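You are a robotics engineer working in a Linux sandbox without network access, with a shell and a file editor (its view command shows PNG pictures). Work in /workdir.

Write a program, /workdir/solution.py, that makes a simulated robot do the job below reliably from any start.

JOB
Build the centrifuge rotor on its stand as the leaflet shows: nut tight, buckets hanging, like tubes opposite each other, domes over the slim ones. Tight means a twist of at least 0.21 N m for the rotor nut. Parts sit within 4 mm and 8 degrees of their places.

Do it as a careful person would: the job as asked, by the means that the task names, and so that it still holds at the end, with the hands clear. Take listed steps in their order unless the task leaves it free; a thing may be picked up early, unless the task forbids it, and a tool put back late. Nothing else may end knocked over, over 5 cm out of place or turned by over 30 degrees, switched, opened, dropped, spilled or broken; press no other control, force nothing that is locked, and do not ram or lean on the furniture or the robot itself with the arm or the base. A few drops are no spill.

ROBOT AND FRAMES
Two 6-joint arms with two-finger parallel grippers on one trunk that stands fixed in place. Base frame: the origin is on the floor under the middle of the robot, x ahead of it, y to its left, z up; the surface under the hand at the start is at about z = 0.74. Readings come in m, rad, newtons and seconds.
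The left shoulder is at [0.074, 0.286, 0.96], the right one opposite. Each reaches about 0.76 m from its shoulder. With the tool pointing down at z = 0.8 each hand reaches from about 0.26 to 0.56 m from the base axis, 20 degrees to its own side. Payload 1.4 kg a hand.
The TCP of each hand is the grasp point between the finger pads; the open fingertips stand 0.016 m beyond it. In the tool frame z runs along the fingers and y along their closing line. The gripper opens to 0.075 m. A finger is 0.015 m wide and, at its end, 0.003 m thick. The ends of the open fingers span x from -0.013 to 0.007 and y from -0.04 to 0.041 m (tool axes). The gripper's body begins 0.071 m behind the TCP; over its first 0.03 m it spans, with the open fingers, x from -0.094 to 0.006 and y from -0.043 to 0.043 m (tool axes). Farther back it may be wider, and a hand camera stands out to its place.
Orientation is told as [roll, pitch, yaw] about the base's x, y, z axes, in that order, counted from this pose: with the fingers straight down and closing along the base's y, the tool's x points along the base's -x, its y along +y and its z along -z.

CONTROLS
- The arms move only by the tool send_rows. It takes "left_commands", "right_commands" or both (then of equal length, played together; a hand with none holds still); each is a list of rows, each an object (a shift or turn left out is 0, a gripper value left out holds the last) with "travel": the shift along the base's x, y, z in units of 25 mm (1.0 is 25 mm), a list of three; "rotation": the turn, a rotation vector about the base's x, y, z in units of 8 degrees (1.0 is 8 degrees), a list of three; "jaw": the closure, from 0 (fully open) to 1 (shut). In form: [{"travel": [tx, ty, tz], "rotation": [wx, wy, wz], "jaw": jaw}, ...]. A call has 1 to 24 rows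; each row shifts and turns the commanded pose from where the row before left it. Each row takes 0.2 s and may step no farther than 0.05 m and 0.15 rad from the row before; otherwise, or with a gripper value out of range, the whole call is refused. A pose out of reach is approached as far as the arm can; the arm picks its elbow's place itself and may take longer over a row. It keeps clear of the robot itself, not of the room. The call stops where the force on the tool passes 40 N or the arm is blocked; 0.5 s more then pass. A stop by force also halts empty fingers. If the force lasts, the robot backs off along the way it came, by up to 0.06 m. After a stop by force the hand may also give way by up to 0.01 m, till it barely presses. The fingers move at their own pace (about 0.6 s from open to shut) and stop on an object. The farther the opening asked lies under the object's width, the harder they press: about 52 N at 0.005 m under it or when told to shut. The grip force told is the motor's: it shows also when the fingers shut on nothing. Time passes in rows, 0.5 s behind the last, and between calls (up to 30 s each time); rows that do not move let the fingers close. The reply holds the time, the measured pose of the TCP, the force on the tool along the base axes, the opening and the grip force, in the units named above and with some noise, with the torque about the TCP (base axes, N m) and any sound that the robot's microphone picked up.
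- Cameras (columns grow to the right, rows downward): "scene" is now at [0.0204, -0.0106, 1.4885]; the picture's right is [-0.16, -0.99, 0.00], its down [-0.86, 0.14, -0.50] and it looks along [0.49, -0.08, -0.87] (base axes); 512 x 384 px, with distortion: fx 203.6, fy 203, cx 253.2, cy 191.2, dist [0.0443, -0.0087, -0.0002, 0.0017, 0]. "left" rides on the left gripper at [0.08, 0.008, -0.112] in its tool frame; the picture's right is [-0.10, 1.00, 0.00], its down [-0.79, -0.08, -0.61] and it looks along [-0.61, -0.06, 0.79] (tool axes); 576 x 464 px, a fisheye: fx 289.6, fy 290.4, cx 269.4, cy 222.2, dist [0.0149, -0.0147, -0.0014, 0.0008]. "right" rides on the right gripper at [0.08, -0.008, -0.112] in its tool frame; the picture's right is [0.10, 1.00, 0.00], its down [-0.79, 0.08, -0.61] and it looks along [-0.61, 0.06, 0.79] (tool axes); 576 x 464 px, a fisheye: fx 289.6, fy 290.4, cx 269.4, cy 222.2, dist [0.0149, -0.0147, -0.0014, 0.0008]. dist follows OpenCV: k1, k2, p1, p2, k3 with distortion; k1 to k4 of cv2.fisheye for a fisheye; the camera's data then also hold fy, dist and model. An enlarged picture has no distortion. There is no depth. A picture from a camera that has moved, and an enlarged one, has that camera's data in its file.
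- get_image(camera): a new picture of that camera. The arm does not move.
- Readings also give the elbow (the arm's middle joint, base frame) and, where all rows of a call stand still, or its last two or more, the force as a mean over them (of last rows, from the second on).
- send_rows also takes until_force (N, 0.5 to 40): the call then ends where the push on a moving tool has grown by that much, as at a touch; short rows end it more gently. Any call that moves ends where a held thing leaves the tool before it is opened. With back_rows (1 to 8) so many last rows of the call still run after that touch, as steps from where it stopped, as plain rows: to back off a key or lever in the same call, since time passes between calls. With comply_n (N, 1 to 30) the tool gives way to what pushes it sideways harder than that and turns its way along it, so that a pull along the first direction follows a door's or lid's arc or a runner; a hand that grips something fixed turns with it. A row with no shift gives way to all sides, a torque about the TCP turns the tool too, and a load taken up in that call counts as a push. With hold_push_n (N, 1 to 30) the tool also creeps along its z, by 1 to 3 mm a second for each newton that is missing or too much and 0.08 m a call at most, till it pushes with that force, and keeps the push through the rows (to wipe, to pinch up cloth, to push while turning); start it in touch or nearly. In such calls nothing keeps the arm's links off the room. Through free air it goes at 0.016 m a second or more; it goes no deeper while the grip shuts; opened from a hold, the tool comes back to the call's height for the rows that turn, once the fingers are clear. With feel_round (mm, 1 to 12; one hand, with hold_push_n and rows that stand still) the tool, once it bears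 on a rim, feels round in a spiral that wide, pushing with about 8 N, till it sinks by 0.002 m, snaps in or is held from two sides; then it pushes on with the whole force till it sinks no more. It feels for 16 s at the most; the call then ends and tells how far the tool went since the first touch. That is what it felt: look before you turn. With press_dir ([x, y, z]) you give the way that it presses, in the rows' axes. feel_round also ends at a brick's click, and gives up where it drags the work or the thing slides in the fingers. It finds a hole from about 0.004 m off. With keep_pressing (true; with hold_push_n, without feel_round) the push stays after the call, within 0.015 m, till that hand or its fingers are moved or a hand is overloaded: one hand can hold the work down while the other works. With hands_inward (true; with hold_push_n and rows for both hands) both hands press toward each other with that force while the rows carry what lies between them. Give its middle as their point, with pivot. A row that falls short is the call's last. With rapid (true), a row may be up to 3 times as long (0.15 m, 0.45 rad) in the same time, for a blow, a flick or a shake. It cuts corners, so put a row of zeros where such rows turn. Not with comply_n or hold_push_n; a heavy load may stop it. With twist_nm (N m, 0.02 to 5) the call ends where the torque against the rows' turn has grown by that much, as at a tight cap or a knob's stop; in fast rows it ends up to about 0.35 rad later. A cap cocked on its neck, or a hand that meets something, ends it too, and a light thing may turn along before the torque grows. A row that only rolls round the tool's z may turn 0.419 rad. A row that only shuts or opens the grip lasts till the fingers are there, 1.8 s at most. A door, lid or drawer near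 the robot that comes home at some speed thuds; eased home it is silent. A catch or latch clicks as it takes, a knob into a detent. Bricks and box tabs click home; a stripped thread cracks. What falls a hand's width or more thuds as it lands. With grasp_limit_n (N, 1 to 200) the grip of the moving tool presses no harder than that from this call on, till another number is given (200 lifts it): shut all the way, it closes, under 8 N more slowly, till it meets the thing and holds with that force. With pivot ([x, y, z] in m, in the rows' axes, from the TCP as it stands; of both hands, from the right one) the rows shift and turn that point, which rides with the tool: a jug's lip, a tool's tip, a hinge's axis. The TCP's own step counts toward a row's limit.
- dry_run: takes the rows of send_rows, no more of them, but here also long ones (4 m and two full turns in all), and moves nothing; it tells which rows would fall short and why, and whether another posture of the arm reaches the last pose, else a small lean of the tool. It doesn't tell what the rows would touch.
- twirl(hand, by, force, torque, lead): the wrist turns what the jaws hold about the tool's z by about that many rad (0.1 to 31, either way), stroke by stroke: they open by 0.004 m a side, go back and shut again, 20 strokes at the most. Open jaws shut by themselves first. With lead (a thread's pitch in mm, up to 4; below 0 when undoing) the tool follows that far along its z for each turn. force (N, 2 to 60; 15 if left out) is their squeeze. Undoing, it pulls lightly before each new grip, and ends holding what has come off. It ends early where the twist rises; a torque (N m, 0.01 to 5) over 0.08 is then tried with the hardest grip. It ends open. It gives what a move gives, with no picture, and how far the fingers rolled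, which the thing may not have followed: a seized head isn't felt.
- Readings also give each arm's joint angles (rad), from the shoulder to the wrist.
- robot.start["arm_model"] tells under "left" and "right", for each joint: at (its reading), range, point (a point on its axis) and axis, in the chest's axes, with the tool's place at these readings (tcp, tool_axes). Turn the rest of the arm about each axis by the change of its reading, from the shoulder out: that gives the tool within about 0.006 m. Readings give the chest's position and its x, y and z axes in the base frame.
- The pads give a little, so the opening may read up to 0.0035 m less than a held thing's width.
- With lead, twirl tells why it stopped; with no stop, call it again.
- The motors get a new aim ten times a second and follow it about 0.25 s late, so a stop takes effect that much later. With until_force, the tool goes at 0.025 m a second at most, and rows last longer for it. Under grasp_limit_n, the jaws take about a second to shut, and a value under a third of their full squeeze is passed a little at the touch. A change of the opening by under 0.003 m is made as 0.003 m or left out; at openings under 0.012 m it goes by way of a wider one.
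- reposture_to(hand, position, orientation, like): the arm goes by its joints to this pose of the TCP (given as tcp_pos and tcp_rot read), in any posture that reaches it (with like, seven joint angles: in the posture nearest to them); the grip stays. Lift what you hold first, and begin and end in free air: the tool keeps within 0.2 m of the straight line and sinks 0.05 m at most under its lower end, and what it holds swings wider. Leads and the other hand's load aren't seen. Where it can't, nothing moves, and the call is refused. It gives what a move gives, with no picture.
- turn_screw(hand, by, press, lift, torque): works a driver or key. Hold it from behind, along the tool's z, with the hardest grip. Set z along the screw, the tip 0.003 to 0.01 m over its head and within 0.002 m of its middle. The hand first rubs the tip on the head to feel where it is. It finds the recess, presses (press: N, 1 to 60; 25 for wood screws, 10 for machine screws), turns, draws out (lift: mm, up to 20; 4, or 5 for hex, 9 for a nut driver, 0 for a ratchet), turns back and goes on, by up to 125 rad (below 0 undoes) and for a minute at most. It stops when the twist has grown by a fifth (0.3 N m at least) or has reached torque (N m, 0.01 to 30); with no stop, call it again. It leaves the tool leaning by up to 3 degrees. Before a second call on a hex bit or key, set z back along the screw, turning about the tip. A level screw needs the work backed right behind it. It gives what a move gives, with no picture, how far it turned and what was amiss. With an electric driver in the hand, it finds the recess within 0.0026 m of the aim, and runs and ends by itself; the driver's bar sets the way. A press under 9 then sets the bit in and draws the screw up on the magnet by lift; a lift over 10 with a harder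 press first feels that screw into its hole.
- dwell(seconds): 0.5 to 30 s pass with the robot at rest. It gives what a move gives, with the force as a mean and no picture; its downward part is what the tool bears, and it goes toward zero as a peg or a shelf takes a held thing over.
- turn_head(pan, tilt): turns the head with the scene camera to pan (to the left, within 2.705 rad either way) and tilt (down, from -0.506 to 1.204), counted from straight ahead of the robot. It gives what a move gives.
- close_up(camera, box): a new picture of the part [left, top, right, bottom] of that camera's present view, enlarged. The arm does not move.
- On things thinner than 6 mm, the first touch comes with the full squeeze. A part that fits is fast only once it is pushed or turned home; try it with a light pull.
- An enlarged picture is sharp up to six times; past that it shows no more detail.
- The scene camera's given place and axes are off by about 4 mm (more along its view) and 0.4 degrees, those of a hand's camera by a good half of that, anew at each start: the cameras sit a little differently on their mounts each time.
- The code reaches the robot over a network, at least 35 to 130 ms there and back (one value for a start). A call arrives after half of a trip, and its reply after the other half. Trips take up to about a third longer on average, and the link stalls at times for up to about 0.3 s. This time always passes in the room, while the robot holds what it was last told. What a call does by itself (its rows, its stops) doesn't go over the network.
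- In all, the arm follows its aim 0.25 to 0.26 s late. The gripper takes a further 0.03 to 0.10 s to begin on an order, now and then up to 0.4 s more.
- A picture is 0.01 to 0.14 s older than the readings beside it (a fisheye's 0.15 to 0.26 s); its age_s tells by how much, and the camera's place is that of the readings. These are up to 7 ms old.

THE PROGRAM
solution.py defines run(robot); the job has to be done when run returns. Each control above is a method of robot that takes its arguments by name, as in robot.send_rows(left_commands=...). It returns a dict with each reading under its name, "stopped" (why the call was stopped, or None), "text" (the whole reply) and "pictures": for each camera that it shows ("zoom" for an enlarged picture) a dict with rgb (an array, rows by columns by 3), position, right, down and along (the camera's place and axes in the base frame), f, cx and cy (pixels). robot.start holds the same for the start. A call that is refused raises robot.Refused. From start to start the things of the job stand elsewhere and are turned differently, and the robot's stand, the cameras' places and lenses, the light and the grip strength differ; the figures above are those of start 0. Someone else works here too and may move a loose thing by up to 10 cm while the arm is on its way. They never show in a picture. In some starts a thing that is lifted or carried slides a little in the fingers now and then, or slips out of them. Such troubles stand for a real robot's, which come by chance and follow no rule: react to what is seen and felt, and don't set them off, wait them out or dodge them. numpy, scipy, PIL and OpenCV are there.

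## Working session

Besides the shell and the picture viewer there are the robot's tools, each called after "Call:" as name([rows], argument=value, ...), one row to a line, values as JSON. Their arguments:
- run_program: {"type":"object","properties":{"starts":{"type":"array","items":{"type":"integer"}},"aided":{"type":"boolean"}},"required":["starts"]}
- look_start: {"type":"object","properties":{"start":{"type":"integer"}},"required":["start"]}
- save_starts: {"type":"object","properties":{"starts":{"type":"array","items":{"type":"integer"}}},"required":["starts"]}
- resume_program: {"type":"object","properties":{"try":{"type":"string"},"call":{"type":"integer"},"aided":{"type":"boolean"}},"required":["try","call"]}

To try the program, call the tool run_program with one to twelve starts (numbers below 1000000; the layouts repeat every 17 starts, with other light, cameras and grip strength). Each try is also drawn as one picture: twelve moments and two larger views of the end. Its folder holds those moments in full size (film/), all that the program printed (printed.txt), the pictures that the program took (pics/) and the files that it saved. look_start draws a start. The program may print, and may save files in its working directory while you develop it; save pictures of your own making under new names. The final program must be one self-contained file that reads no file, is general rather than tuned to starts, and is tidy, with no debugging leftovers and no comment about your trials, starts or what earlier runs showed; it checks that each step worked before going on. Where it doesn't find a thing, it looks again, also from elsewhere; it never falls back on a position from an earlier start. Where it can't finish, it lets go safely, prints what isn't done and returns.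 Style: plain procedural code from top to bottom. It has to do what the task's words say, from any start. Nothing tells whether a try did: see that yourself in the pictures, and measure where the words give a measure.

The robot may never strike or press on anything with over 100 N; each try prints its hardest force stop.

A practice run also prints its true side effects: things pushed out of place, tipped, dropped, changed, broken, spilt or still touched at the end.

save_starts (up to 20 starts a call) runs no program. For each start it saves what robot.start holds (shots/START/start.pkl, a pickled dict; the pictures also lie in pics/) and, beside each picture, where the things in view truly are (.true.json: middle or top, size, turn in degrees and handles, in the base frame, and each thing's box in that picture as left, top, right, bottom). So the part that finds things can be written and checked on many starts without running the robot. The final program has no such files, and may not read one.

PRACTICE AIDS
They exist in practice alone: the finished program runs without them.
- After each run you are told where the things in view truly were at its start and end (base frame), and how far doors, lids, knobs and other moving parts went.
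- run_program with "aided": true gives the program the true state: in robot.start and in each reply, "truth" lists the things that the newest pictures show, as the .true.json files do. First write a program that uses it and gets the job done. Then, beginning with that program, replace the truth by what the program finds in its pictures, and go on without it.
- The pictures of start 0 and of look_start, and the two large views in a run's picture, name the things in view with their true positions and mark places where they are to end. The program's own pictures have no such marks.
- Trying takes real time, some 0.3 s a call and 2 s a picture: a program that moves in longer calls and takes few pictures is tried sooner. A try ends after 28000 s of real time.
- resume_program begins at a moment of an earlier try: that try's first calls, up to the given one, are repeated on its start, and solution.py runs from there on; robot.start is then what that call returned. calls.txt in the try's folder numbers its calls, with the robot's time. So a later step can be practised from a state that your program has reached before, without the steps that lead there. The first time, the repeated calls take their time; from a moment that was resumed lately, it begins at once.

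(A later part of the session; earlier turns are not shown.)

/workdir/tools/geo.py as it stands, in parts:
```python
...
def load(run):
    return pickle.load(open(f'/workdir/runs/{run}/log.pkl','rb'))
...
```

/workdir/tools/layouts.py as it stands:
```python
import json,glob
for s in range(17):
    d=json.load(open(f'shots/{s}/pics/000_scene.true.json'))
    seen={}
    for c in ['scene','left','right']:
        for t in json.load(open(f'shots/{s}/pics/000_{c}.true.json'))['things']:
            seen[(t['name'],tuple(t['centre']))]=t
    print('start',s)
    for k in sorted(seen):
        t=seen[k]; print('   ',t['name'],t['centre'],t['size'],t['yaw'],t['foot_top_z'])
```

```bash
cd /workdir && cat tools/geo.py && cat solution.py && cat tools/mont.py && ls runs shots tools
```

```text
import sys; sys.path.insert(0,'/workdir')
from lib import *
from scipy.optimize import least_squares
def circle(r,z,n=48,c=(0,0)):
    a=(np.arange(n)+.5)*2*np.pi/n
    return np.stack([c[0]+r*np.cos(a),c[1]+r*np.sin(a),z+0*a],1),np.stack([-np.sin(a),np.cos(a),0*a],1)
def seg(a,b,n=6):
    a=np.array(a,float);b=np.array(b,float);t=(np.arange(n)+.5)/n*.9+.05
    return a+t[:,None]*(b-a),np.tile((b-a)/np.linalg.norm(b-a),(n,1))
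def side(r0,z0,r1,z1,C,n=12):
    d=np.hypot(C[0],C[1]);a0=np.arctan2(C[1],C[0]);k=(r1-r0)/(z1-z0)
    c=np.clip((r0+k*(C[2]-z0))/d,-1,1);out=[]
    for s in(-1,1):
        a=a0+s*np.arccos(c);e=np.array([np.cos(a),np.sin(a),0])
        out.append(seg(r0*e+[0,0,z0],r1*e+[0,0,z1],n))
    return out
def rot4(es):
    out=[]
    for k in range(4):
        Q=rv([0,0,k*np.pi/2]); out+=[(p@Q.T,t@Q.T) for p,t in es]
    return out
def mirror(es): return es+[(p*[1,-1,1],t*[1,-1,1]) for p,t in es]
def hidden(P,C,cyl,box,eps=0.0004):
    D=C-P;h=np.zeros(len(P),bool);D=np.where(abs(D)<1e-12,1e-12,D)
    for r,z0,z1 in cyl:
        r-=eps;a=D[:,0]**2+D[:,1]**2;b=(P[:,:2]*D[:,:2]).sum(1);c=(P[:,:2]**2).sum(1)-r*r
        q=np.sqrt(np.maximum(b*b-a*c,0));ta=(z0+eps-P[:,2])/D[:,2];tb=(z1-eps-P[:,2])/D[:,2]
        h|=np.maximum(np.maximum((-b-q)/a,np.minimum(ta,tb)),0)<np.minimum(np.minimum((-b+q)/a,np.maximum(ta,tb)),1)
    for lo,hi in box:
        ta=(np.array(lo)+eps-P)/D;tb=(np.array(hi)-eps-P)/D
        h|=np.maximum(np.minimum(ta,tb).max(1),0)<np.minimum(np.maximum(ta,tb).min(1),1)
    return h
def grad(pic):
    if 'g' not in pic:
        I=cv2.GaussianBlur(np.log(pic['rgb'].astype(np.float32)+20),(0,0),0.9)
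        pic['g']=(cv2.Sobel(I,cv2.CV_32F,1,0)/8,cv2.Sobel(I,cv2.CV_32F,0,1)/8)
    return pic['g']
def search(pic,u,n,w):
    gx,gy=grad(pic);s=np.arange(-np.ceil(w)-1,np.ceil(w)+1.01,0.5)
    X=(u[:,0,None]+n[:,0,None]*s).astype(np.float32);Y=(u[:,1,None]+n[:,1,None]*s).astype(np.float32)
    a=cv2.remap(gx,X,Y,cv2.INTER_LINEAR);b=cv2.remap(gy,X,Y,cv2.INTER_LINEAR)
    gn=np.linalg.norm(a*n[:,0,None,None]+b*n[:,1,None,None],axis=2);gt=np.linalg.norm(b*n[:,0,None,None]-a*n[:,1,None,None],axis=2)
    m=gn[:,1:-1];pk=(m>gn[:,:-2])&(m>=gn[:,2:])&(m>2*gt[:,1:-1])&(m>0.012)
    sc=pk*np.sqrt(m)*np.exp(-0.5*(s[1:-1]/(w*0.6))**2);j=sc.argmax(1)+1;i=np.arange(len(u))
    d=0.5*(gn[i,j-1]-gn[i,j+1])/np.minimum(gn[i,j-1]-2*gn[i,j]+gn[i,j+1],-1e-9)
    return s[j]+0.5*d,sc.max(1)>0
def moved(pic,d):
    c=dict(pic);Q=rv(d[3:]);c['position']=np.array(pic['position'])+d[:3]
    for k in('right','down','along'): c[k]=Q@np.array(pic[k])
    return c
def edges(model,g,pic,p,yaw):
    Q=rv([0,0,yaw]);C=(pic['position']-p)@Q
    es,cyl,box=model(g,C);P=np.vstack([e[0] for e in es]);T=np.vstack([e[1] for e in es])
    return P@Q.T+p,T@Q.T,P,C,cyl,box
def draw(pic,items,sc=1.0):
    im=np.clip((pic['rgb'][:,:,::-1]/255.)**0.7*255,0,255).astype(np.uint8);im=cv2.resize(im,None,fx=sc,fy=sc,interpolation=cv2.INTER_CUBIC)
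    for model,g,p,yaw in items:
        W,T,P,C,cyl,box=edges(model,g,pic,p,yaw);v=~hidden(P,C,cyl,box)
        for u in project(pic,W[v]):
            if abs(u).max()<5000: cv2.circle(im,tuple(np.round(((u+.5)*sc-.5)*16).astype(int)),16,(0,255,0),-1,cv2.LINE_AA,4)
    return im
def coarse(pic,items,R=60):
    gx,gy=grad(pic);best=None;U=[];N=[]
    for model,g,p,yaw in items:
        W,T,P,C,cyl,box=edges(model,g,pic,p,yaw);v=~hidden(P,C,cyl,box)
        u=project(pic,W[v]);t=project(pic,W[v]+1e-4*T[v])-u;t/=np.linalg.norm(t,axis=1)[:,None];U.append(u);N.append(np.stack([-t[:,1],t[:,0]],1))
    U=np.vstack(U);N=np.vstack(N);H,Wd=gx.shape[:2];acc=np.zeros((2*R+1,2*R+1),np.float32);maps=[]
    for k in range(8):
        a=k*np.pi/8;gn=np.linalg.norm(gx*np.cos(a)+gy*np.sin(a),axis=2);gt=np.linalg.norm(gy*np.cos(a)-gx*np.sin(a),axis=2)
        maps.append(np.pad(cv2.GaussianBlur(np.clip(gn-1.5*gt-0.005,0,0.05).astype(np.float32),(0,0),3),R))
    for u,n in zip(np.round(U).astype(int),N):
        if 0<=u[0]<Wd and 0<=u[1]<H: acc+=maps[int(np.round(np.arctan2(n[1],n[0])/np.pi*8))%8][u[1]:u[1]+2*R+1,u[0]:u[0]+2*R+1]
    j,i=np.unravel_index(acc.argmax(),acc.shape);return i-R,j-R
def bundle(groups,items,g,free,ws=(12,8,5,4,3,2,2,1.5),d0=None,move=()):
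    # groups: list of list of pics sharing a camera pose ; items: (model,p,yaw)
    ng=len(groups);x=np.concatenate([np.zeros(6*ng) if d0 is None else np.ravel(d0),[g[k] for k in free],np.zeros(3*len(move))]);x00=x.copy()
    def unpack(x):
        gg=dict(g);gg.update(zip(free,x[6*ng:6*ng+len(free)]));its=[list(i) for i in items]
        for k,m in enumerate(move):
            e=x[6*ng+len(free)+3*k:][:3];its[m][1]=its[m][1]+[e[0],e[1],0];its[m][2]+=e[2]
        return gg,its
    for w in ws:
        gg,its=unpack(x);obs=[]
        for gi,gr in enumerate(groups):
            for pic in gr:
                grad(pic);c=moved(pic,x[6*gi:6*gi+6]);H,Wd=pic['rgb'].shape[:2]
                for ii,(model,p,yaw) in enumerate(its):
                    W,T,P,C,cyl,box=edges(model,gg,c,p,yaw);u=project(c,W);t=project(c,W+1e-4*T)-u;t/=np.linalg.norm(t,axis=1)[:,None];n=np.stack([-t[:,1],t[:,0]],1)
                    v=~hidden(P,C,cyl,box)&(u[:,0]>3)&(u[:,1]>3)&(u[:,0]<Wd-4)&(u[:,1]<H-4)&((W-c['position'])@c['along']>0.01)
                    if v.sum()<3: continue
                    s,ok=search(pic,u[v],n[v],w*max(1,pic['f']/600));idx=np.flatnonzero(v)[ok]
                    obs.append((gi,pic,ii,idx,n[idx],(u[idx]*n[idx]).sum(1)+s[ok]))
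        def res(x):
            gg,its=unpack(x);out=[];cache={}
            for gi,pic,ii,idx,n,d in obs:
                c=moved(pic,x[6*gi:6*gi+6])
                if (gi,ii) not in cache: cache[gi,ii]=edges(its[ii][0],gg,c,*its[ii][1:])[0]
                out.append(((project(c,cache[gi,ii][idx])*n).sum(1)-d)/max(1,pic['f']/900))
            return np.concatenate(out+[(x-x00)[6*ng:6*ng+len(free)]*(300 if w<6 else 5000),(x-x00)[6*ng+len(free):]*10,x[:6*ng]*10])
        sol=least_squares(res,x,loss='cauchy',f_scale=w/3,max_nfev=6,x_scale=1e-3,diff_step=None);x=sol.x
    gg,its=unpack(x);print('n',len(sol.fun),'med',np.median(abs(sol.fun)))
    return gg,its,x[:6*ng].reshape(-1,6)
def yoke(g,C):
    a,h,w,H,L=g['a'],g['h'],g['w'],g['H'],g['L'];q=g['q'];n0,n1,nz,tz,sz=g['n0'],g['n1'],g['nz'],g['tz'],g['sz'];ha=g['ha']
    es=[seg([a,-w,h],[a,w,h],12),seg([a,-w,0],[a,w,0],6),seg([q,-q,H],[q,q,H],6)]
    arm=[]
    for y in(w,a):
        arm+=[seg([a,y,ha],[g['s0'],y,ha]),seg([a,y,0],[L,y,0],8),seg([n0,y,nz],[n1,y,nz],3),seg([n0,y,nz],[n0,y,sz],2),seg([n1,y,nz],[n1,y,sz],2),seg([L,y,0],[L,y,tz],4),seg([g['s1'],y,tz],[L,y,tz],3)]
    arm+=[seg([L,w,tz],[L,a,tz],3),seg([g['s1'],w,tz],[g['s1'],a,tz],3),seg([g['s0'],w,ha],[g['s0'],a,ha],3),seg([n0,w,sz],[n0,a,sz],3),seg([n1,w,sz],[n1,a,sz],3)]
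    es=rot4(es+mirror(arm))+[circle(g['R'],H)]+side(g['R'],h,g['R'],H,C,4)
    box=[([-a,-a,0],[a,a,h])]
    for x0,x1,z in[(a,n0,ha),(n0,n1,nz),(n1,L,sz),(g['s1'],L,tz)]:
        for k in range(4):
            for s in(1,-1):
                Q=rv([0,0,k*np.pi/2]);A=Q@[x0,s*w,0];B=Q@[x1,s*a,z];box.append((np.minimum(A,B),np.maximum(A,B)))
    return es,[(g['R'],h,H)],box
def load(run):
    return pickle.load(open(f'/workdir/runs/{run}/log.pkl','rb'))
def pic_of(e): return list(e[2].values())[0]
def align(gr,items,R=60):
    pic=gr[0];du,dv=coarse(pic,items,R);P=np.mean([i[2] for i in items],0)
    u=project(pic,P)[0];f=lambda w:project(moved(pic,np.r_[0,0,0,w[0]*pic['right']+w[1]*pic['down']]),P)[0]-u-[du,dv]
    w=least_squares(f,[0,0]).x;return np.r_[0,0,0,w[0]*pic['right']+w[1]*pic['down']]
def plane(pic,O,ex,ey,xr,yr,res=0.0001,tick=0.005):
    xs=np.arange(*xr,res);ys=np.arange(*yr,res)[::-1];X,Y=np.meshgrid(xs,ys)
    u=project(pic,O+X.reshape(-1,1)*ex+Y.reshape(-1,1)*ey).astype(np.float32).reshape(*X.shape,2)
    im=cv2.remap(np.clip((pic['rgb'][:,:,::-1]/255.)**0.6*255,0,255).astype(np.uint8),u[...,0],u[...,1],cv2.INTER_CUBIC)
    for x in np.arange(np.ceil(xr[0]/tick)*tick,xr[1],tick):
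        for y in np.arange(np.ceil(yr[0]/tick)*tick,yr[1],tick): cv2.circle(im,(round((x-xr[0])/res),round((ys[0]-y)/res)),1,(0,255,0),-1)
        cv2.putText(im,str(round(x*1000)),(round((x-xr[0])/res)-8,len(ys)-3),0,0.35,(0,255,255))
    for y in np.arange(np.ceil(yr[0]/tick)*tick,yr[1],tick): cv2.putText(im,str(round(y*1000)),(0,round((ys[0]-y)/res)+4),0,0.35,(0,255,255))
    return im
def stand(g,C):
    q,z2,z3,z4=g['q'],g['z2'],g['z3'],g['z4'];q2=g['q2']
    es=[circle(g['R'],0.0005,60),circle(g['R'],g['z1'],60),circle(g['r'],g['z1'],24),circle(g['r'],z2,24)]+side(g['R'],0,g['R'],g['z1'],C,4)+side(g['r'],g['z1'],g['r'],z2,C,12)
    es+=rot4([seg([q,q,z2],[q,q,z3],8),seg([q,-q,z3],[q,q,z3],5),seg([q,-q,z2],[q,q,z2],5),seg([q2,-q2,z4],[q2,q2,z4],5)])+side(g['s'],z4,g['s'],g['z5']-0.001,C,6)+[circle(g['s']*.7,g['z5'],12)]
    return es,[(g['R'],0,g['z1']),(g['r'],0,z2),(g['s'],z4,g['z5']-0.0005)],[([-q,-q,z2],[q,q,z3]),([-q2,-q2,z3],[q2,q2,z4])]
def bucket(g,C):
    R,H=g['bR'],g['bH'];es=[circle(R,H),circle(g['br'],H),circle(R,0.0005)]+side(R,0,R,H,C,14)
    Q=rv([-np.pi/2,0,0])
    for s in(1,-1):
        Q=rv([-s*np.pi/2,0,0]);o=np.array([0,0,g['pz']]);Cl=(C-o)@Q
        for p,t in[circle(g['pr'],g['pl']-0.0005,16),circle(g['cr'],g['cl'],16)]+side(g['pr'],g['cl'],g['pr'],g['pl']-0.001,Cl,5): es.append((p@Q.T+o,t@Q.T))
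    return es,[(R,0,H)],[([-g['pr']*.8,-g['pl']+.001,g['pz']-g['pr']*.8],[g['pr']*.8,g['pl']-.001,g['pz']+g['pr']*.8])]
def adapter(key):
    def f(g,C):
        R,H=g['aR'],g['aH'];return [circle(R,H),circle(g[key],H),circle(g['a0'],0.0003)]+side(R,0.005,R,H,C,14),[(R,0.004,H),(g['a0'],0,H)],[]
    return f
def dome(g,C):
    return [circle(g['dR'],0.0003),circle(g['dR'],g['dh']),circle(g['dr'],g['dz']),circle(g['dt'],g['dH'])]+side(g['dR'],0,g['dR'],g['dh'],C,3)+side(g['dr'],g['dh']+.005,g['dr'],g['dz'],C,10),[(g['dR'],0,g['dh'])],[]
def nut(g,C):
    R=g['nR'];return [circle(R,g['nH']),circle(R,g['n0']),circle(g['nr'],g['nH'],16)]+side(R,g['n0'],R,g['nH'],C,4),[(R,g['n0'],g['nH'])],[]
def tube(k):
    def f(g,C):
        R,r,z=g[k+'R'],g[k+'r'],g[k+'z'];return [circle(R,0.121),circle(R,z)]+side(R,z,R,0.121,C,4)+side(r,0.06,r,z,C,12),[(R,z,0.121),(r,0,z)],[]
    return f
def mm(g,ks=None): return {k:round(float(g[k])*1000,2) for k in (ks or g)}
def grid(ims,cols):
    h=max(i.shape[0] for i in ims);w=max(i.shape[1] for i in ims);M=np.zeros((-(-len(ims)//cols)*h,cols*w,3),np.uint8)
    for k,i in enumerate(ims): M[k//cols*h:k//cols*h+i.shape[0],k%cols*w:k%cols*w+i.shape[1]]=i
    return M
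def grouped(L):
    out=[]
    for e in L:
        if 'zoom' not in e[2]: out.append((e[0],[]))
        out[-1][1].append(pic_of(e))
    return out
G=dict(R=.06,z1=.020,r=.017,z2=.085,q=.0078,z3=.110,q2=.0055,z4=.113,s=.003,z5=.129,bR=.025,bH=.088,br=.0228,pz=.066,pr=.004,pl=.039,cr=.008,cl=.027,aR=.0215,aH=.095,a0=.019,yr=.0095,ur=.0165,dR=.028,dh=.008,dr=.026,dz=.055,dt=.021,dH=.06,nR=.014,nH=.016,n0=.002,nr=.0035,wR=.0175,wr=.0145,wz=.11,sR=.011,sr=.008,sz=.11)
import sys; sys.path.insert(0,'/workdir')
from lib import *
import time
def run(robot):
    init(robot)
    rng=np.random.default_rng(int(abs(robot.start['left_tcp_pos'][1])*1e4))
    cmd={h:pose(h) for h in SH}; moves=[]
    def go(h,p,R):
        p=np.array(p,float);r=send(h,rows(h,p-cmd[h][0],lg(R@cmd[h][1].T),speed=0.04)); cmd[h]=(p,R)
        moves.append((h,p,R,pose(h),r[h+'_joint angles'],r['stopped']))
    go('left',[0.26,0.45,1.02],ori(0.1,0)); go('right',[0.26,-0.45,1.02],ori(0.1,0))
    for h,s in(('left',1),('right',-1)):
        for x,y,z,t,a in[(0.31,0.28,1.04,0.25,0),(0.40,0.27,1.04,0.6,0),(0.33,0.12,1.02,0.3,-0.5)]:
            go(h,[x,s*y,z],ori(t,s*a)); time.sleep(0.3); snap(h,'survey')
        for k in range(9):
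            while 1:
                P=np.array([rng.uniform(0.36,0.58),s*rng.uniform(-0.08 if s>0 else 0.0,0.35),rng.uniform(0.915,0.97)])
                t=rng.uniform(0.3,0.85); da=rng.uniform(-0.8,0.8); r=np.linalg.norm(P[:2]-SH[h])
                dr=(-0.2403*np.sin(t)+0.044*np.cos(t))*np.cos(da);dz=0.2403*np.cos(t)+0.044*np.sin(t)
                if np.hypot(r+dr-0.02,P[2]+dz-0.96)<0.49: break
            R=ori(t,az_of(h,P)+da); go(h,P,R); time.sleep(0.3); snap(h,'work')
            if k%3==0:
                for j in range(3): go(h,P+rng.normal(0,0.008,3)+[0,0,0.005],R)
                time.sleep(0.3); snap(h,'work')
        go(h,[0.26,s*0.45,1.02],ori(0.1,0))
    save(); pickle.dump((moves,{k:v for k,v in robot.start.items()}),open('moves.pkl','wb'))
import sys,cv2,numpy as np
# usage: mont.py out cols scale files...
out=sys.argv[1]; cols=int(sys.argv[2]); sc=float(sys.argv[3]); fs=sys.argv[4:]
ims=[]
for f in fs:
    im=cv2.imread(f); im=cv2.resize(im,None,fx=sc,fy=sc,interpolation=cv2.INTER_CUBIC if sc>1 else cv2.INTER_AREA)
    cv2.putText(im,f.split('/')[-1][:-4],(3,14),cv2.FONT_HERSHEY_SIMPLEX,0.5,(0,255,255),1)
    ims.append(im)
h=max(i.shape[0] for i in ims); w=max(i.shape[1] for i in ims)
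rows=(len(ims)+cols-1)//cols
M=np.zeros((rows*h,cols*w,3),np.uint8)
for k,i in enumerate(ims): M[k//cols*h:k//cols*h+i.shape[0],k%cols*w:k%cols*w+i.shape[1]]=i
cv2.imwrite(out,M)
runs:
002_start1
003_start0
004_start0
005_start2
006_start0
007_start0
008_start15
008_start2
008_start9

shots:
0
1
10
11
12
13
14
15
16
2
3
4
5
6
7
8
9

tools:
e1.py
f1.py
g1.py
g2.py
g3.py
geo.py
kin.py
layouts.py
mont.py
r1.py
```

```bash
cd /workdir && python tools/layouts.py 2>&1 | head -80; ls runs/008_start2/pics | head -80; cat shots/0/pics/000_scene.true.json | head -c 3000
```

```text
start 0
    aerosol dome [0.308, -0.282, 0.77] [0.057, 0.056, 0.06] -98.0 [0.74, 0.8]
    aerosol dome [0.344, -0.126, 0.77] [0.057, 0.056, 0.06] -54.0 [0.74, 0.8]
    blue tube adapter [0.359, -0.448, 0.787] [0.043, 0.043, 0.095] -124.0 [0.74, 0.835]
    blue tube adapter [0.452, -0.164, 0.787] [0.043, 0.043, 0.095] -77.0 [0.74, 0.835]
    rotor bucket [0.575, 0.184, 0.784] [0.05, 0.078, 0.088] -85.0 [0.74, 0.828]
    rotor bucket [0.598, 0.105, 0.784] [0.05, 0.078, 0.088] -92.0 [0.74, 0.828]
    rotor bucket [0.628, 0.271, 0.784] [0.05, 0.078, 0.088] -71.0 [0.74, 0.828]
    rotor bucket [0.66, 0.364, 0.784] [0.05, 0.078, 0.088] -120.0 [0.74, 0.828]
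    rotor stand [0.485, -0.025, 0.804] [0.12, 0.12, 0.129] -75.0 [0.74, 0.869]
    rotor yoke [0.391, 0.235, 0.755] [0.184, 0.184, 0.03] -115.0 [0.74, 0.77]
    slim spin tube [0.569, -0.368, 0.803] [0.022, 0.022, 0.118] -90.0 [0.744, 0.862]
    slim spin tube [0.57, -0.252, 0.803] [0.022, 0.022, 0.118] -90.0 [0.744, 0.862]
    wide spin tube [0.569, -0.31, 0.803] [0.035, 0.035, 0.118] -90.0 [0.744, 0.862]
    wide spin tube [0.57, -0.194, 0.803] [0.035, 0.035, 0.118] -90.0 [0.744, 0.862]
    yellow tube adapter [0.424, -0.282, 0.787] [0.043, 0.043, 0.095] -92.0 [0.74, 0.835]
    yellow tube adapter [0.457, -0.355, 0.787] [0.043, 0.043, 0.095] -83.0 [0.74, 0.835]
start 1
    aerosol dome [0.333, -0.19, 0.77] [0.057, 0.056, 0.06] -69.0 [0.74, 0.8]
    aerosol dome [0.366, -0.3, 0.77] [0.057, 0.056, 0.06] -108.0 [0.74, 0.8]
    blue tube adapter [0.33, -0.453, 0.787] [0.043, 0.043, 0.095] -70.0 [0.74, 0.835]
    blue tube adapter [0.49, -0.202, 0.787] [0.043, 0.043, 0.095] -85.0 [0.74, 0.835]
    rotor bucket [0.562, 0.263, 0.784] [0.05, 0.078, 0.088] -81.0 [0.74, 0.828]
    rotor bucket [0.568, 0.071, 0.784] [0.05, 0.078, 0.088] -79.0 [0.74, 0.828]
    rotor bucket [0.577, 0.184, 0.784] [0.05, 0.078, 0.088] -96.0 [0.74, 0.828]
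    rotor bucket [0.606, 0.347, 0.784] [0.05, 0.078, 0.088] -99.0 [0.74, 0.828]
    rotor stand [0.471, -0.087, 0.804] [0.12, 0.12, 0.129] -86.0 [0.74, 0.869]
    rotor yoke [0.378, 0.234, 0.755] [0.184, 0.184, 0.03] -72.0 [0.74, 0.77]
    slim spin tube [0.598, -0.371, 0.803] [0.022, 0.022, 0.118] -93.0 [0.744, 0.862]
    slim spin tube [0.605, -0.255, 0.803] [0.022, 0.022, 0.118] -93.0 [0.744, 0.862]
    wide spin tube [0.601, -0.313, 0.803] [0.035, 0.035, 0.118] -93.0 [0.744, 0.862]
    wide spin tube [0.608, -0.197, 0.803] [0.035, 0.035, 0.118] -93.0 [0.744, 0.862]
    yellow tube adapter [0.446, -0.294, 0.787] [0.043, 0.043, 0.095] -99.0 [0.74, 0.835]
    yellow tube adapter [0.491, -0.361, 0.787] [0.043, 0.043, 0.095] -100.0 [0.74, 0.835]
start 2
    aerosol dome [0.312, -0.167, 0.77] [0.057, 0.056, 0.06] -107.0 [0.74, 0.8]
    aerosol dome [0.405, -0.293, 0.77] [0.057, 0.056, 0.06] -96.0 [0.74, 0.8]
    blue tube adapter [0.387, -0.461, 0.787] [0.043, 0.043, 0.095] -68.0 [0.74, 0.835]
    blue tube adapter [0.545, -0.192, 0.787] [0.043, 0.043, 0.095] -68.0 [0.74, 0.835]
    rotor bucket [0.487, 0.355, 0.784] [0.05, 0.078, 0.088] -101.0 [0.74, 0.828]
    rotor bucket [0.562, 0.185, 0.784] [0.05, 0.078, 0.088] -86.0 [0.74, 0.828]
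    rotor bucket [0.57, 0.1, 0.784] [0.05, 0.078, 0.088] -111.0 [0.74, 0.828]
    rotor bucket [0.594, 0.274, 0.784] [0.05, 0.078, 0.088] -122.0 [0.74, 0.828]
    rotor stand [0.469, -0.076, 0.804] [0.12, 0.12, 0.129] -82.0 [0.74, 0.869]
    rotor yoke [0.377, 0.189, 0.755] [0.184, 0.184, 0.03] -96.0 [0.74, 0.77]
    slim spin tube [0.589, -0.331, 0.803] [0.022, 0.022, 0.118] -77.0 [0.744, 0.862]
    slim spin tube [0.616, -0.444, 0.803] [0.022, 0.022, 0.118] -77.0 [0.744, 0.862]
    wide spin tube [0.576, -0.275, 0.803] [0.035, 0.035, 0.118] -77.0 [0.744, 0.862]
    wide spin tube [0.602, -0.388, 0.803] [0.035, 0.035, 0.118] -77.0 [0.744, 0.862]
    yellow tube adapter [0.478, -0.354, 0.787] [0.043, 0.043, 0.095] -86.0 [0.74, 0.835]
    yellow tube adapter [0.488, -0.283, 0.787] [0.043, 0.043, 0.095] -83.0 [0.74, 0.835]
start 3
    aerosol dome [0.328, -0.31, 0.77] [0.057, 0.056, 0.06] -91.0 [0.74, 0.8]
    aerosol dome [0.346, -0.192, 0.77] [0.057, 0.056, 0.06] -100.0 [0.74, 0.8]
    blue tube adapter [0.429, -0.175, 0.787] [0.043, 0.043, 0.095] -96.0 [0.74, 0.835]
    blue tube adapter [0.43, -0.44, 0.787] [0.043, 0.043, 0.095] -67.0 [0.74, 0.835]
    rotor bucket [0.539, 0.197, 0.784] [0.05, 0.078, 0.088] -79.0 [0.74, 0.828]
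    rotor bucket [0.556, 0.343, 0.784] [0.05, 0.078, 0.088] -94.0 [0.74, 0.828]
    rotor bucket [0.581, 0.1, 0.784] [0.05, 0.078, 0.088] -111.0 [0.74, 0.828]
    rotor bucket [0.658, 0.269, 0.784] [0.05, 0.078, 0.088] -58.0 [0.74, 0.828]
    rotor stand [0.473, -0.048, 0.804] [0.12, 0.12, 0.129] -122.0 [0.74, 0.869]
    rotor yoke [0.365, 0.222, 0.755] [0.184, 0.184, 0.03] -85.0 [0.74, 0.77]
    slim spin tube [0.555, -0.308, 0.803] [0.022, 0.022, 0.118] -74.0 [0.744, 0.862]
    slim spin tube [0.587, -0.419, 0.803] [0.022, 0.022, 0.118] -74.0 [0.744, 0.862]
    wide spin tube [0.539, -0.252, 0.803] [0.035, 0.035, 0.118] -74.0 [0.744, 0.862]
    wide spin tube [0.571, -0.364, 0.803] [0.035, 0.035, 0.118] -74.0 [0.744, 0.862]
    yellow tube adapter [0.429, -0.267, 0.787] [0.043, 0.043, 0.095] -89.0 [0.74, 0.835]
    yellow tube adapter [0.447, -0.358, 0.787] [0.043, 0.043, 0.095] -88.0 [0.74, 0.835]
start 4
    aerosol dome [0.304, -0.344, 0.77] [0.057, 0.056, 0.06] -79.0 [0.74, 0.8]
    aerosol dome [0.306, -0.25, 0.77] [0.057, 0.056, 0.06] -79.0 [0.74, 0.8]
    blue tube adapter [0.328, -0.132, 0.787] [0.043, 0.043, 0.095] -77.0 [0.74, 0.835]
    blue tube adapter [0.34, -0.511, 0.787] [0.043, 0.043, 0.095] -82.0 [0.74, 0.835]
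    rotor bucket [0.538, 0.305, 0.784] [0.05, 0.078, 0.088] -95.0 [0.74, 0.828]
    rotor bucket [0.566, 0.04, 0.784] [0.05, 0.078, 0.088] -85.0 [0.74, 0.828]
    rotor bucket [0.577, 0.14, 0.784] [0.05, 0.078, 0.088] -86.0 [0.74, 0.828]
    rotor bucket [0.66, 0.231, 0.784] [0.05, 0.078, 0.088] -60.0 [0.74, 0.828]
    rotor stand [0.474, -0.09, 0.804] [0.12, 0.12, 0.129] -118.0 [0.74, 0.869]
    rotor yoke [0.393, 0.125, 0.755] [0.184, 0.184, 0.03] -98.0 [0.74, 0.77]
    slim spin tube [0.539, -0.454, 0.803] [0.022, 0.022, 0.118] -91.0 [0.744, 0.862]
000_left.json
000_left.png
000_right.json
000_right.png
000_scene.json
000_scene.png
005_left.json
005_left.png
007_left.json
007_left.png
009_left.json
009_left.png
012_left.json
012_left.png
016_left.json
016_left.png
018_left.json
018_left.png
021_left.json
021_left.png
023_left.json
023_left.png
027_left.json
027_left.png
030_left.json
030_left.png
032_left.json
032_left.png
034_left.json
034_left.png
039_left.json
039_left.png
041_left.json
041_left.png
044_left.json
044_left.png
048_right.json
048_right.png
050_right.json
050_right.png
052_right.json
052_right.png
055_right.json
055_right.png
059_right.json
059_right.png
062_right.json
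062_right.png
064_right.json
064_right.png
067_right.json
067_right.png
071_right.json
071_right.png
073_right.json
073_right.png
076_right.json
076_right.png
078_right.json
078_right.png
082_right.json
082_right.png
085_right.json
085_right.png
087_right.json
087_right.png
{"time_s": 0.0, "things": [{"name": "rotor stand", "centre": [0.485, -0.025, 0.804], "size": [0.12, 0.12, 0.129], "yaw": -75.0, "tilt": 0, "foot_top_z": [0.74, 0.869], "box": [232, 172, 253, 197]}, {"name": "rotor yoke", "centre": [0.391, 0.235, 0.755], "size": [0.184, 0.184, 0.03], "yaw": -115.0, "tilt": 0, "foot_top_z": [0.74, 0.77], "box": [149, 190, 202, 238]}, {"name": "rotor bucket", "centre": [0.66, 0.364, 0.784], "size": [0.05, 0.078, 0.088], "yaw": -120.0, "tilt": 0, "foot_top_z": [0.74, 0.828]}, {"name": "blue tube adapter", "centre": [0.452, -0.164, 0.787], "size": [0.043, 0.043, 0.095], "yaw": -77.0, "tilt": 0, "foot_top_z": [0.74, 0.835], "box": [268, 171, 280, 192]}, {"name": "wide spin tube", "centre": [0.57, -0.194, 0.803], "size": [0.035, 0.035, 0.118], "yaw": -90.0, "tilt": 0, "foot_top_z": [0.744, 0.862]}, {"name": "rotor bucket", "centre": [0.628, 0.271, 0.784], "size": [0.05, 0.078, 0.088], "yaw": -71.0, "tilt": 0, "foot_top_z": [0.74, 0.828]}, {"name": "yellow tube adapter", "centre": [0.457, -0.355, 0.787], "size": [0.043, 0.043, 0.095], "yaw": -83.0, "tilt": 0, "foot_top_z": [0.74, 0.835]}, {"name": "slim spin tube", "centre": [0.57, -0.252, 0.803], "size": [0.022, 0.022, 0.118], "yaw": -90.0, "tilt": 0, "foot_top_z": [0.744, 0.862]}, {"name": "aerosol dome", "centre": [0.344, -0.126, 0.77], "size": [0.057, 0.056, 0.06], "yaw": -54.0, "tilt": 0, "foot_top_z": [0.74, 0.8], "box": [262, 200, 277, 219]}, {"name": "rotor bucket", "centre": [0.575, 0.184, 0.784], "size": [0.05, 0.078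, 0.088], "yaw": -85.0, "tilt": 0, "foot_top_z": [0.74, 0.828], "box": [182, 168, 195, 179]}, {"name": "blue tube adapter", "centre": [0.359, -0.448, 0.787], "size": [0.043, 0.043, 0.095], "yaw": -124.0, "tilt": 0, "foot_top_z": [0.74, 0.835], "box": [340, 181, 362, 202]}, {"name": "wide spin tube", "centre": [0.569, -0.31, 0.803], "size": [0.035, 0.035, 0.118], "yaw": -90.0, "tilt": 0, "foot_top_z": [0.744, 0.862]}, {"name": "rotor bucket", "centre": [0.598, 0.105, 0.784], "size": [0.05, 0.078, 0.088], "yaw": -92.0, "tilt": 0, "foot_top_z": [0.74, 0.828]}, {"name": "yellow tube adapter", "centre": [0.424, -0.282, 0.787], "size": [0.043, 0.043, 0.095], "yaw": -92.0, "tilt": 0, "foot_top_z": [0.74, 0.835], "box": [297, 172, 311, 194]}, {"name": "slim spin tube", "centre": [0.569, -0.368, 0.803], "size": [0.022, 0.022, 0.118], "yaw": -90.0, "tilt": 0, "foot_top_z": [0.744, 0.862]}, {"name": "aerosol dome", "centre": [0.308, -0.282, 0.77], "size": [0.057, 0.056, 0.06], "yaw": -98.0, "tilt": 0, "foot_top_z": [0.74, 0.8], "box": [302, 202, 320, 221]}]}
```

View /workdir/start0/pics/000_scene.png

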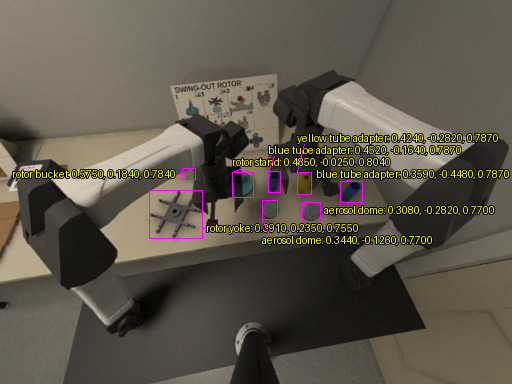

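```bash
cd /workdir && python tools/mont.py view/a.png 3 1.0 runs/008_start2/pics/005_left.png runs/008_start2/pics/007_left.png runs/008_start2/pics/009_left.png runs/008_start2/pics/048_right.png runs/008_start2/pics/050_right.png runs/008_start2/pics/052_right.png
```

```text
(no output)
```

View /workdir/view/a.png

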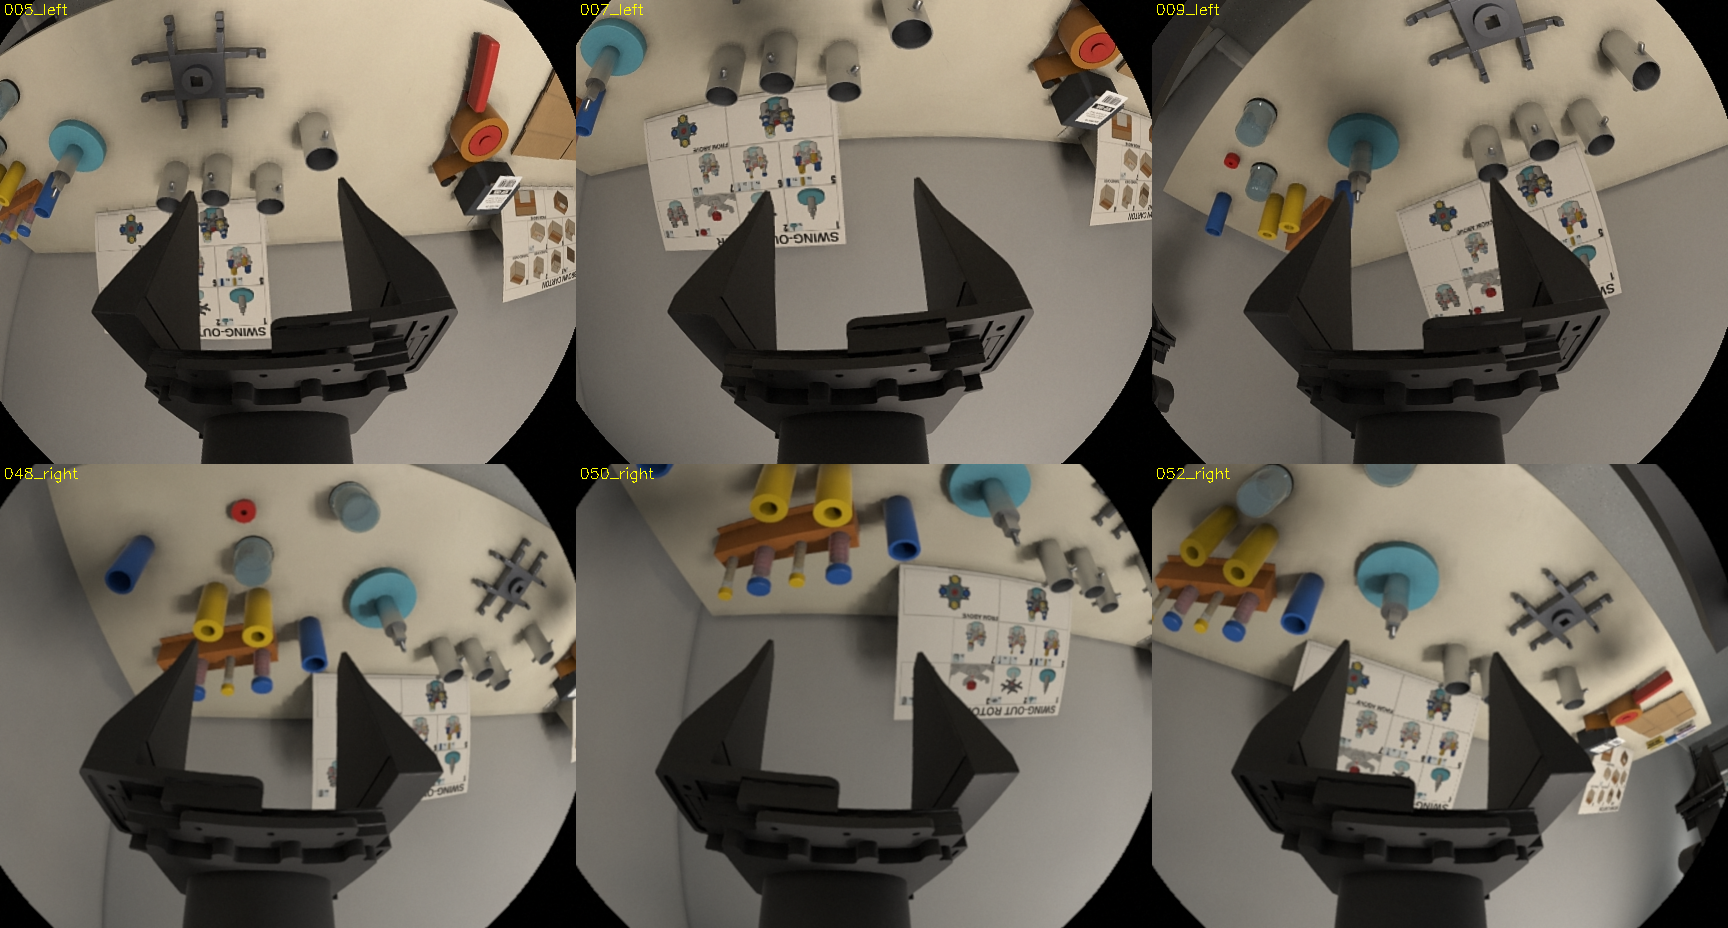

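```bash
cd /workdir
python - <<'E'
import pickle,numpy as np
np.set_printoptions(precision=4,suppress=True,linewidth=170)
d=pickle.load(open('shots/2/start.pkl','rb'))
print(d.keys())
print({k:v for k,v in d['pictures']['left'].items() if k!='rgb'})
for k,v in d['arm_model']['left'].items(): print(k,np.array(v))
L=pickle.load(open('runs/008_start2/log.pkl','rb'))
print(L[0][1]); print([ (t['name'],t['centre']) for t in L[15][3]])
E
cat tools/layouts.py; cat runs/008_start2/calls.txt | head -20; ls runs/008_start2
```

```text
dict_keys(['stopped', 'text', 't', 'left_tcp_pos', 'left_tcp_rot', 'left_contact_force', 'left_torque', 'left_grip_width', 'left_gripper_force', 'left_joint angles', 'left_elbow', 'right_tcp_pos', 'right_tcp_rot', 'right_contact_force', 'right_torque', 'right_grip_width', 'right_gripper_force', 'right_joint angles', 'right_elbow', 'chest position', 'chest axes', 'pictures', 'arm_model'])
{'position': array([0.1875, 0.0599, 1.0852]), 'right': array([0.1013, 0.9948, 0.0098]), 'down': array([ 0.7903, -0.0866,  0.6065]), 'along': array([ 0.6043, -0.0537, -0.795 ]), 'f': 289.6, 'cx': 269.4, 'cy': 222.2, 'fy': 290.4, 'dist': array([ 0.0149, -0.0147, -0.0014,  0.0008]), 'model': 'fisheye', 'age_s': 0.252}
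at [0.78   0.3166 0.     1.4881 1.3476 1.5748 0.7756]
range [[-2.5831  3.0194]
 [-1.5359  2.0595]
 [ 0.      0.    ]
 [ 0.0349  3.0543]
 [-1.5359  1.5359]
 [ 0.0349  3.1067]
 [-2.0595  2.0595]]
point [[ 0.06    0.3    -0.0409]
 [ 0.0742  0.2859  0.    ]
 [ 0.0742  0.2859  0.    ]
 [ 0.1326  0.2281  0.2509]
 [ 0.312   0.0508  0.2525]
 [ 0.3395  0.0235  0.1781]
 [ 0.3112  0.0517  0.1432]]
axis [[ 0.      0.     -1.    ]
 [ 0.7032  0.711   0.    ]
 [ 0.      0.      0.    ]
 [ 0.7032  0.711   0.    ]
 [ 0.7032  0.711   0.    ]
 [ 0.7109 -0.7032 -0.0106]
 [ 0.0046 -0.0103  0.9999]]
slides [False False False False False False False]
tcp [0.2666 0.0532 0.0124]
tool_axes [[-1.      0.0042  0.0047]
 [ 0.0043  0.9999  0.0103]
 [-0.0046  0.0103 -0.9999]]
{'stopped': None, 't': 5.9, 'left_tcp_pos': [0.3063, 0.2796, 1.0371], 'left_tcp_rot': [-0.003, -0.241, -0.001], 'left_contact_force': [-1.8, -0.1, -2.9], 'left_torque': [0.0, 0.02, -0.01], 'left_grip_width': 0.075, 'left_gripper_force': 0.0, 'left_joint angles': [0.079, -0.126, 0.0, 1.7, 1.326, 1.585, 0.075], 'left_elbow': [0.047, 0.3012, 1.222], 'right_tcp_pos': [0.2559, -0.4475, 1.0192], 'right_tcp_rot': [-0.005, -0.099, -0.005], 'right_contact_force': [-1.1, 1.5, -0.8], 'right_torque': [0.0, 0.0, -0.05], 'right_grip_width': 0.075, 'right_gripper_force': 0.1, 'right_joint angles': [-0.581, -0.033, 0.0, 1.689, 1.398, 1.52, -0.574], 'right_elbow': [0.0692, -0.306, 1.2239], "left joints allow a turn about the tool's z of": [2.269, -2.094], 'chest position': [-0.0, -0.0001, 0.9602], 'chest axes': [[1.0, 0.0, 0.0], [0.0, 1.0, 0.0], [0.0, 0.0, 1.0]], 'truth': [{'name': 'rotor stand', 'centre': [0.469, -0.076, 0.804], 'size': [0.12, 0.12, 0.129], 'yaw': -82.0, 'tilt': 0, 'foot_top_z': [0.74, 0.869]}, {'name': 'rotor yoke', 'centre': [0.377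, 0.189, 0.755], 'size': [0.184, 0.184, 0.03], 'yaw': -96.0, 'tilt': 0, 'foot_top_z': [0.74, 0.77]}, {'name': 'rotor bucket', 'centre': [0.487, 0.355, 0.784], 'size': [0.05, 0.078, 0.088], 'yaw': -101.0, 'tilt': 0, 'foot_top_z': [0.74, 0.828]}, {'name': 'blue tube adapter', 'centre': [0.545, -0.192, 0.787], 'size': [0.043, 0.043, 0.095], 'yaw': -68.0, 'tilt': 0, 'foot_top_z': [0.74, 0.835]}, {'name': 'wide spin tube', 'centre': [0.576, -0.275, 0.803], 'size': [0.035, 0.035, 0.118], 'yaw': -77.0, 'tilt': 0, 'foot_top_z': [0.744, 0.862]}, {'name': 'rotor bucket', 'centre': [0.594, 0.274, 0.784], 'size': [0.05, 0.078, 0.088], 'yaw': -122.0, 'tilt': 0, 'foot_top_z': [0.74, 0.828]}, {'name': 'yellow tube adapter', 'centre': [0.478, -0.354, 0.787], 'size': [0.043, 0.043, 0.095], 'yaw': -86.0, 'tilt': 0, 'foot_top_z': [0.74, 0.835]}, {'name': 'slim spin tube', 'centre': [0.589, -0.331, 0.803], 'size': [0.022, 0.022, 0.118], 'yaw': -77.0, 'tilt': 0, 'foot_top_z': [0.744, 0.862]}, {'name': 'aerosol dome', 'centre': [0.312, -0.167, 0.77], 'size': [0.057, 0.056, 0.06], 'yaw': -107.0, 'tilt': 0, 'foot_top_z': [0.74, 0.8]}, {'name': 'rotor bucket', 'centre': [0.562, 0.185, 0.784], 'size': [0.05, 0.078, 0.088], 'yaw': -86.0, 'tilt': 0, 'foot_top_z': [0.74, 0.828]}, {'name': 'blue tube adapter', 'centre': [0.387, -0.461, 0.787], 'size': [0.043, 0.043, 0.095], 'yaw': -68.0, 'tilt': 0, 'foot_top_z': [0.74, 0.835]}, {'name': 'wide spin tube', 'centre': [0.602, -0.388, 0.803], 'size': [0.035, 0.035, 0.118], 'yaw': -77.0, 'tilt': 0, 'foot_top_z': [0.744, 0.862]}, {'name': 'rotor bucket', 'centre': [0.57, 0.1, 0.784], 'size': [0.05, 0.078, 0.088], 'yaw': -111.0, 'tilt': 0, 'foot_top_z': [0.74, 0.828]}, {'name': 'yellow tube adapter', 'centre': [0.488, -0.283, 0.787], 'size': [0.043, 0.043, 0.095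], 'yaw': -83.0, 'tilt': 0, 'foot_top_z': [0.74, 0.835]}, {'name': 'slim spin tube', 'centre': [0.616, -0.444, 0.803], 'size': [0.022, 0.022, 0.118], 'yaw': -77.0, 'tilt': 0, 'foot_top_z': [0.744, 0.862]}, {'name': 'aerosol dome', 'centre': [0.405, -0.293, 0.77], 'size': [0.057, 0.056, 0.06], 'yaw': -96.0, 'tilt': 0, 'foot_top_z': [0.74, 0.8]}]}
[('rotor stand', [0.469, -0.076, 0.804]), ('rotor yoke', [0.377, 0.189, 0.755]), ('rotor bucket', [0.487, 0.355, 0.784]), ('blue tube adapter', [0.545, -0.192, 0.787]), ('wide spin tube', [0.576, -0.275, 0.803]), ('rotor bucket', [0.594, 0.274, 0.784]), ('yellow tube adapter', [0.478, -0.354, 0.787]), ('slim spin tube', [0.589, -0.331, 0.803]), ('aerosol dome', [0.312, -0.167, 0.77]), ('rotor bucket', [0.562, 0.185, 0.784]), ('blue tube adapter', [0.387, -0.461, 0.787]), ('wide spin tube', [0.602, -0.388, 0.803]), ('rotor bucket', [0.57, 0.1, 0.784]), ('yellow tube adapter', [0.488, -0.283, 0.787]), ('aerosol dome', [0.405, -0.293, 0.77]), ('rotor nut', [0.334, -0.306, 0.749])]
import json,glob
for s in range(17):
    d=json.load(open(f'shots/{s}/pics/000_scene.true.json'))
    seen={}
    for c in ['scene','left','right']:
        for t in json.load(open(f'shots/{s}/pics/000_{c}.true.json'))['things']:
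            seen[(t['name'],tuple(t['centre']))]=t
    print('start',s)
    for k in sorted(seen):
        t=seen[k]; print('   ',t['name'],t['centre'],t['size'],t['yaw'],t['foot_top_z'])
1 2.6 s send_rows
2 4.3 s send_rows
3 5.9 s send_rows
4 6.3 s get_image
5 7.5 s send_rows
6 7.8 s get_image
7 9.5 s send_rows
8 9.8 s get_image
9 11.4 s send_rows
10 11.8 s get_image
11 12.7 s send_rows
12 13.5 s send_rows
13 14.2 s send_rows
14 14.6 s get_image
15 15.8 s send_rows
16 16.2 s get_image
17 17.7 s send_rows
18 18.1 s get_image
19 19.9 s send_rows
20 20.2 s get_image
calls.txt
film
film.png
log.pkl
moves.pkl
pics
printed.txt
solution.py
```

```bash
cd /workdir && python tools/mont.py view/a.png 4 0.75 $(for s in 0 1 3 4 5 6 7 8 10 11 12 13 14 16 9 15; do echo shots/$s/pics/000_right.png; done)
```

```text
(no output)
```

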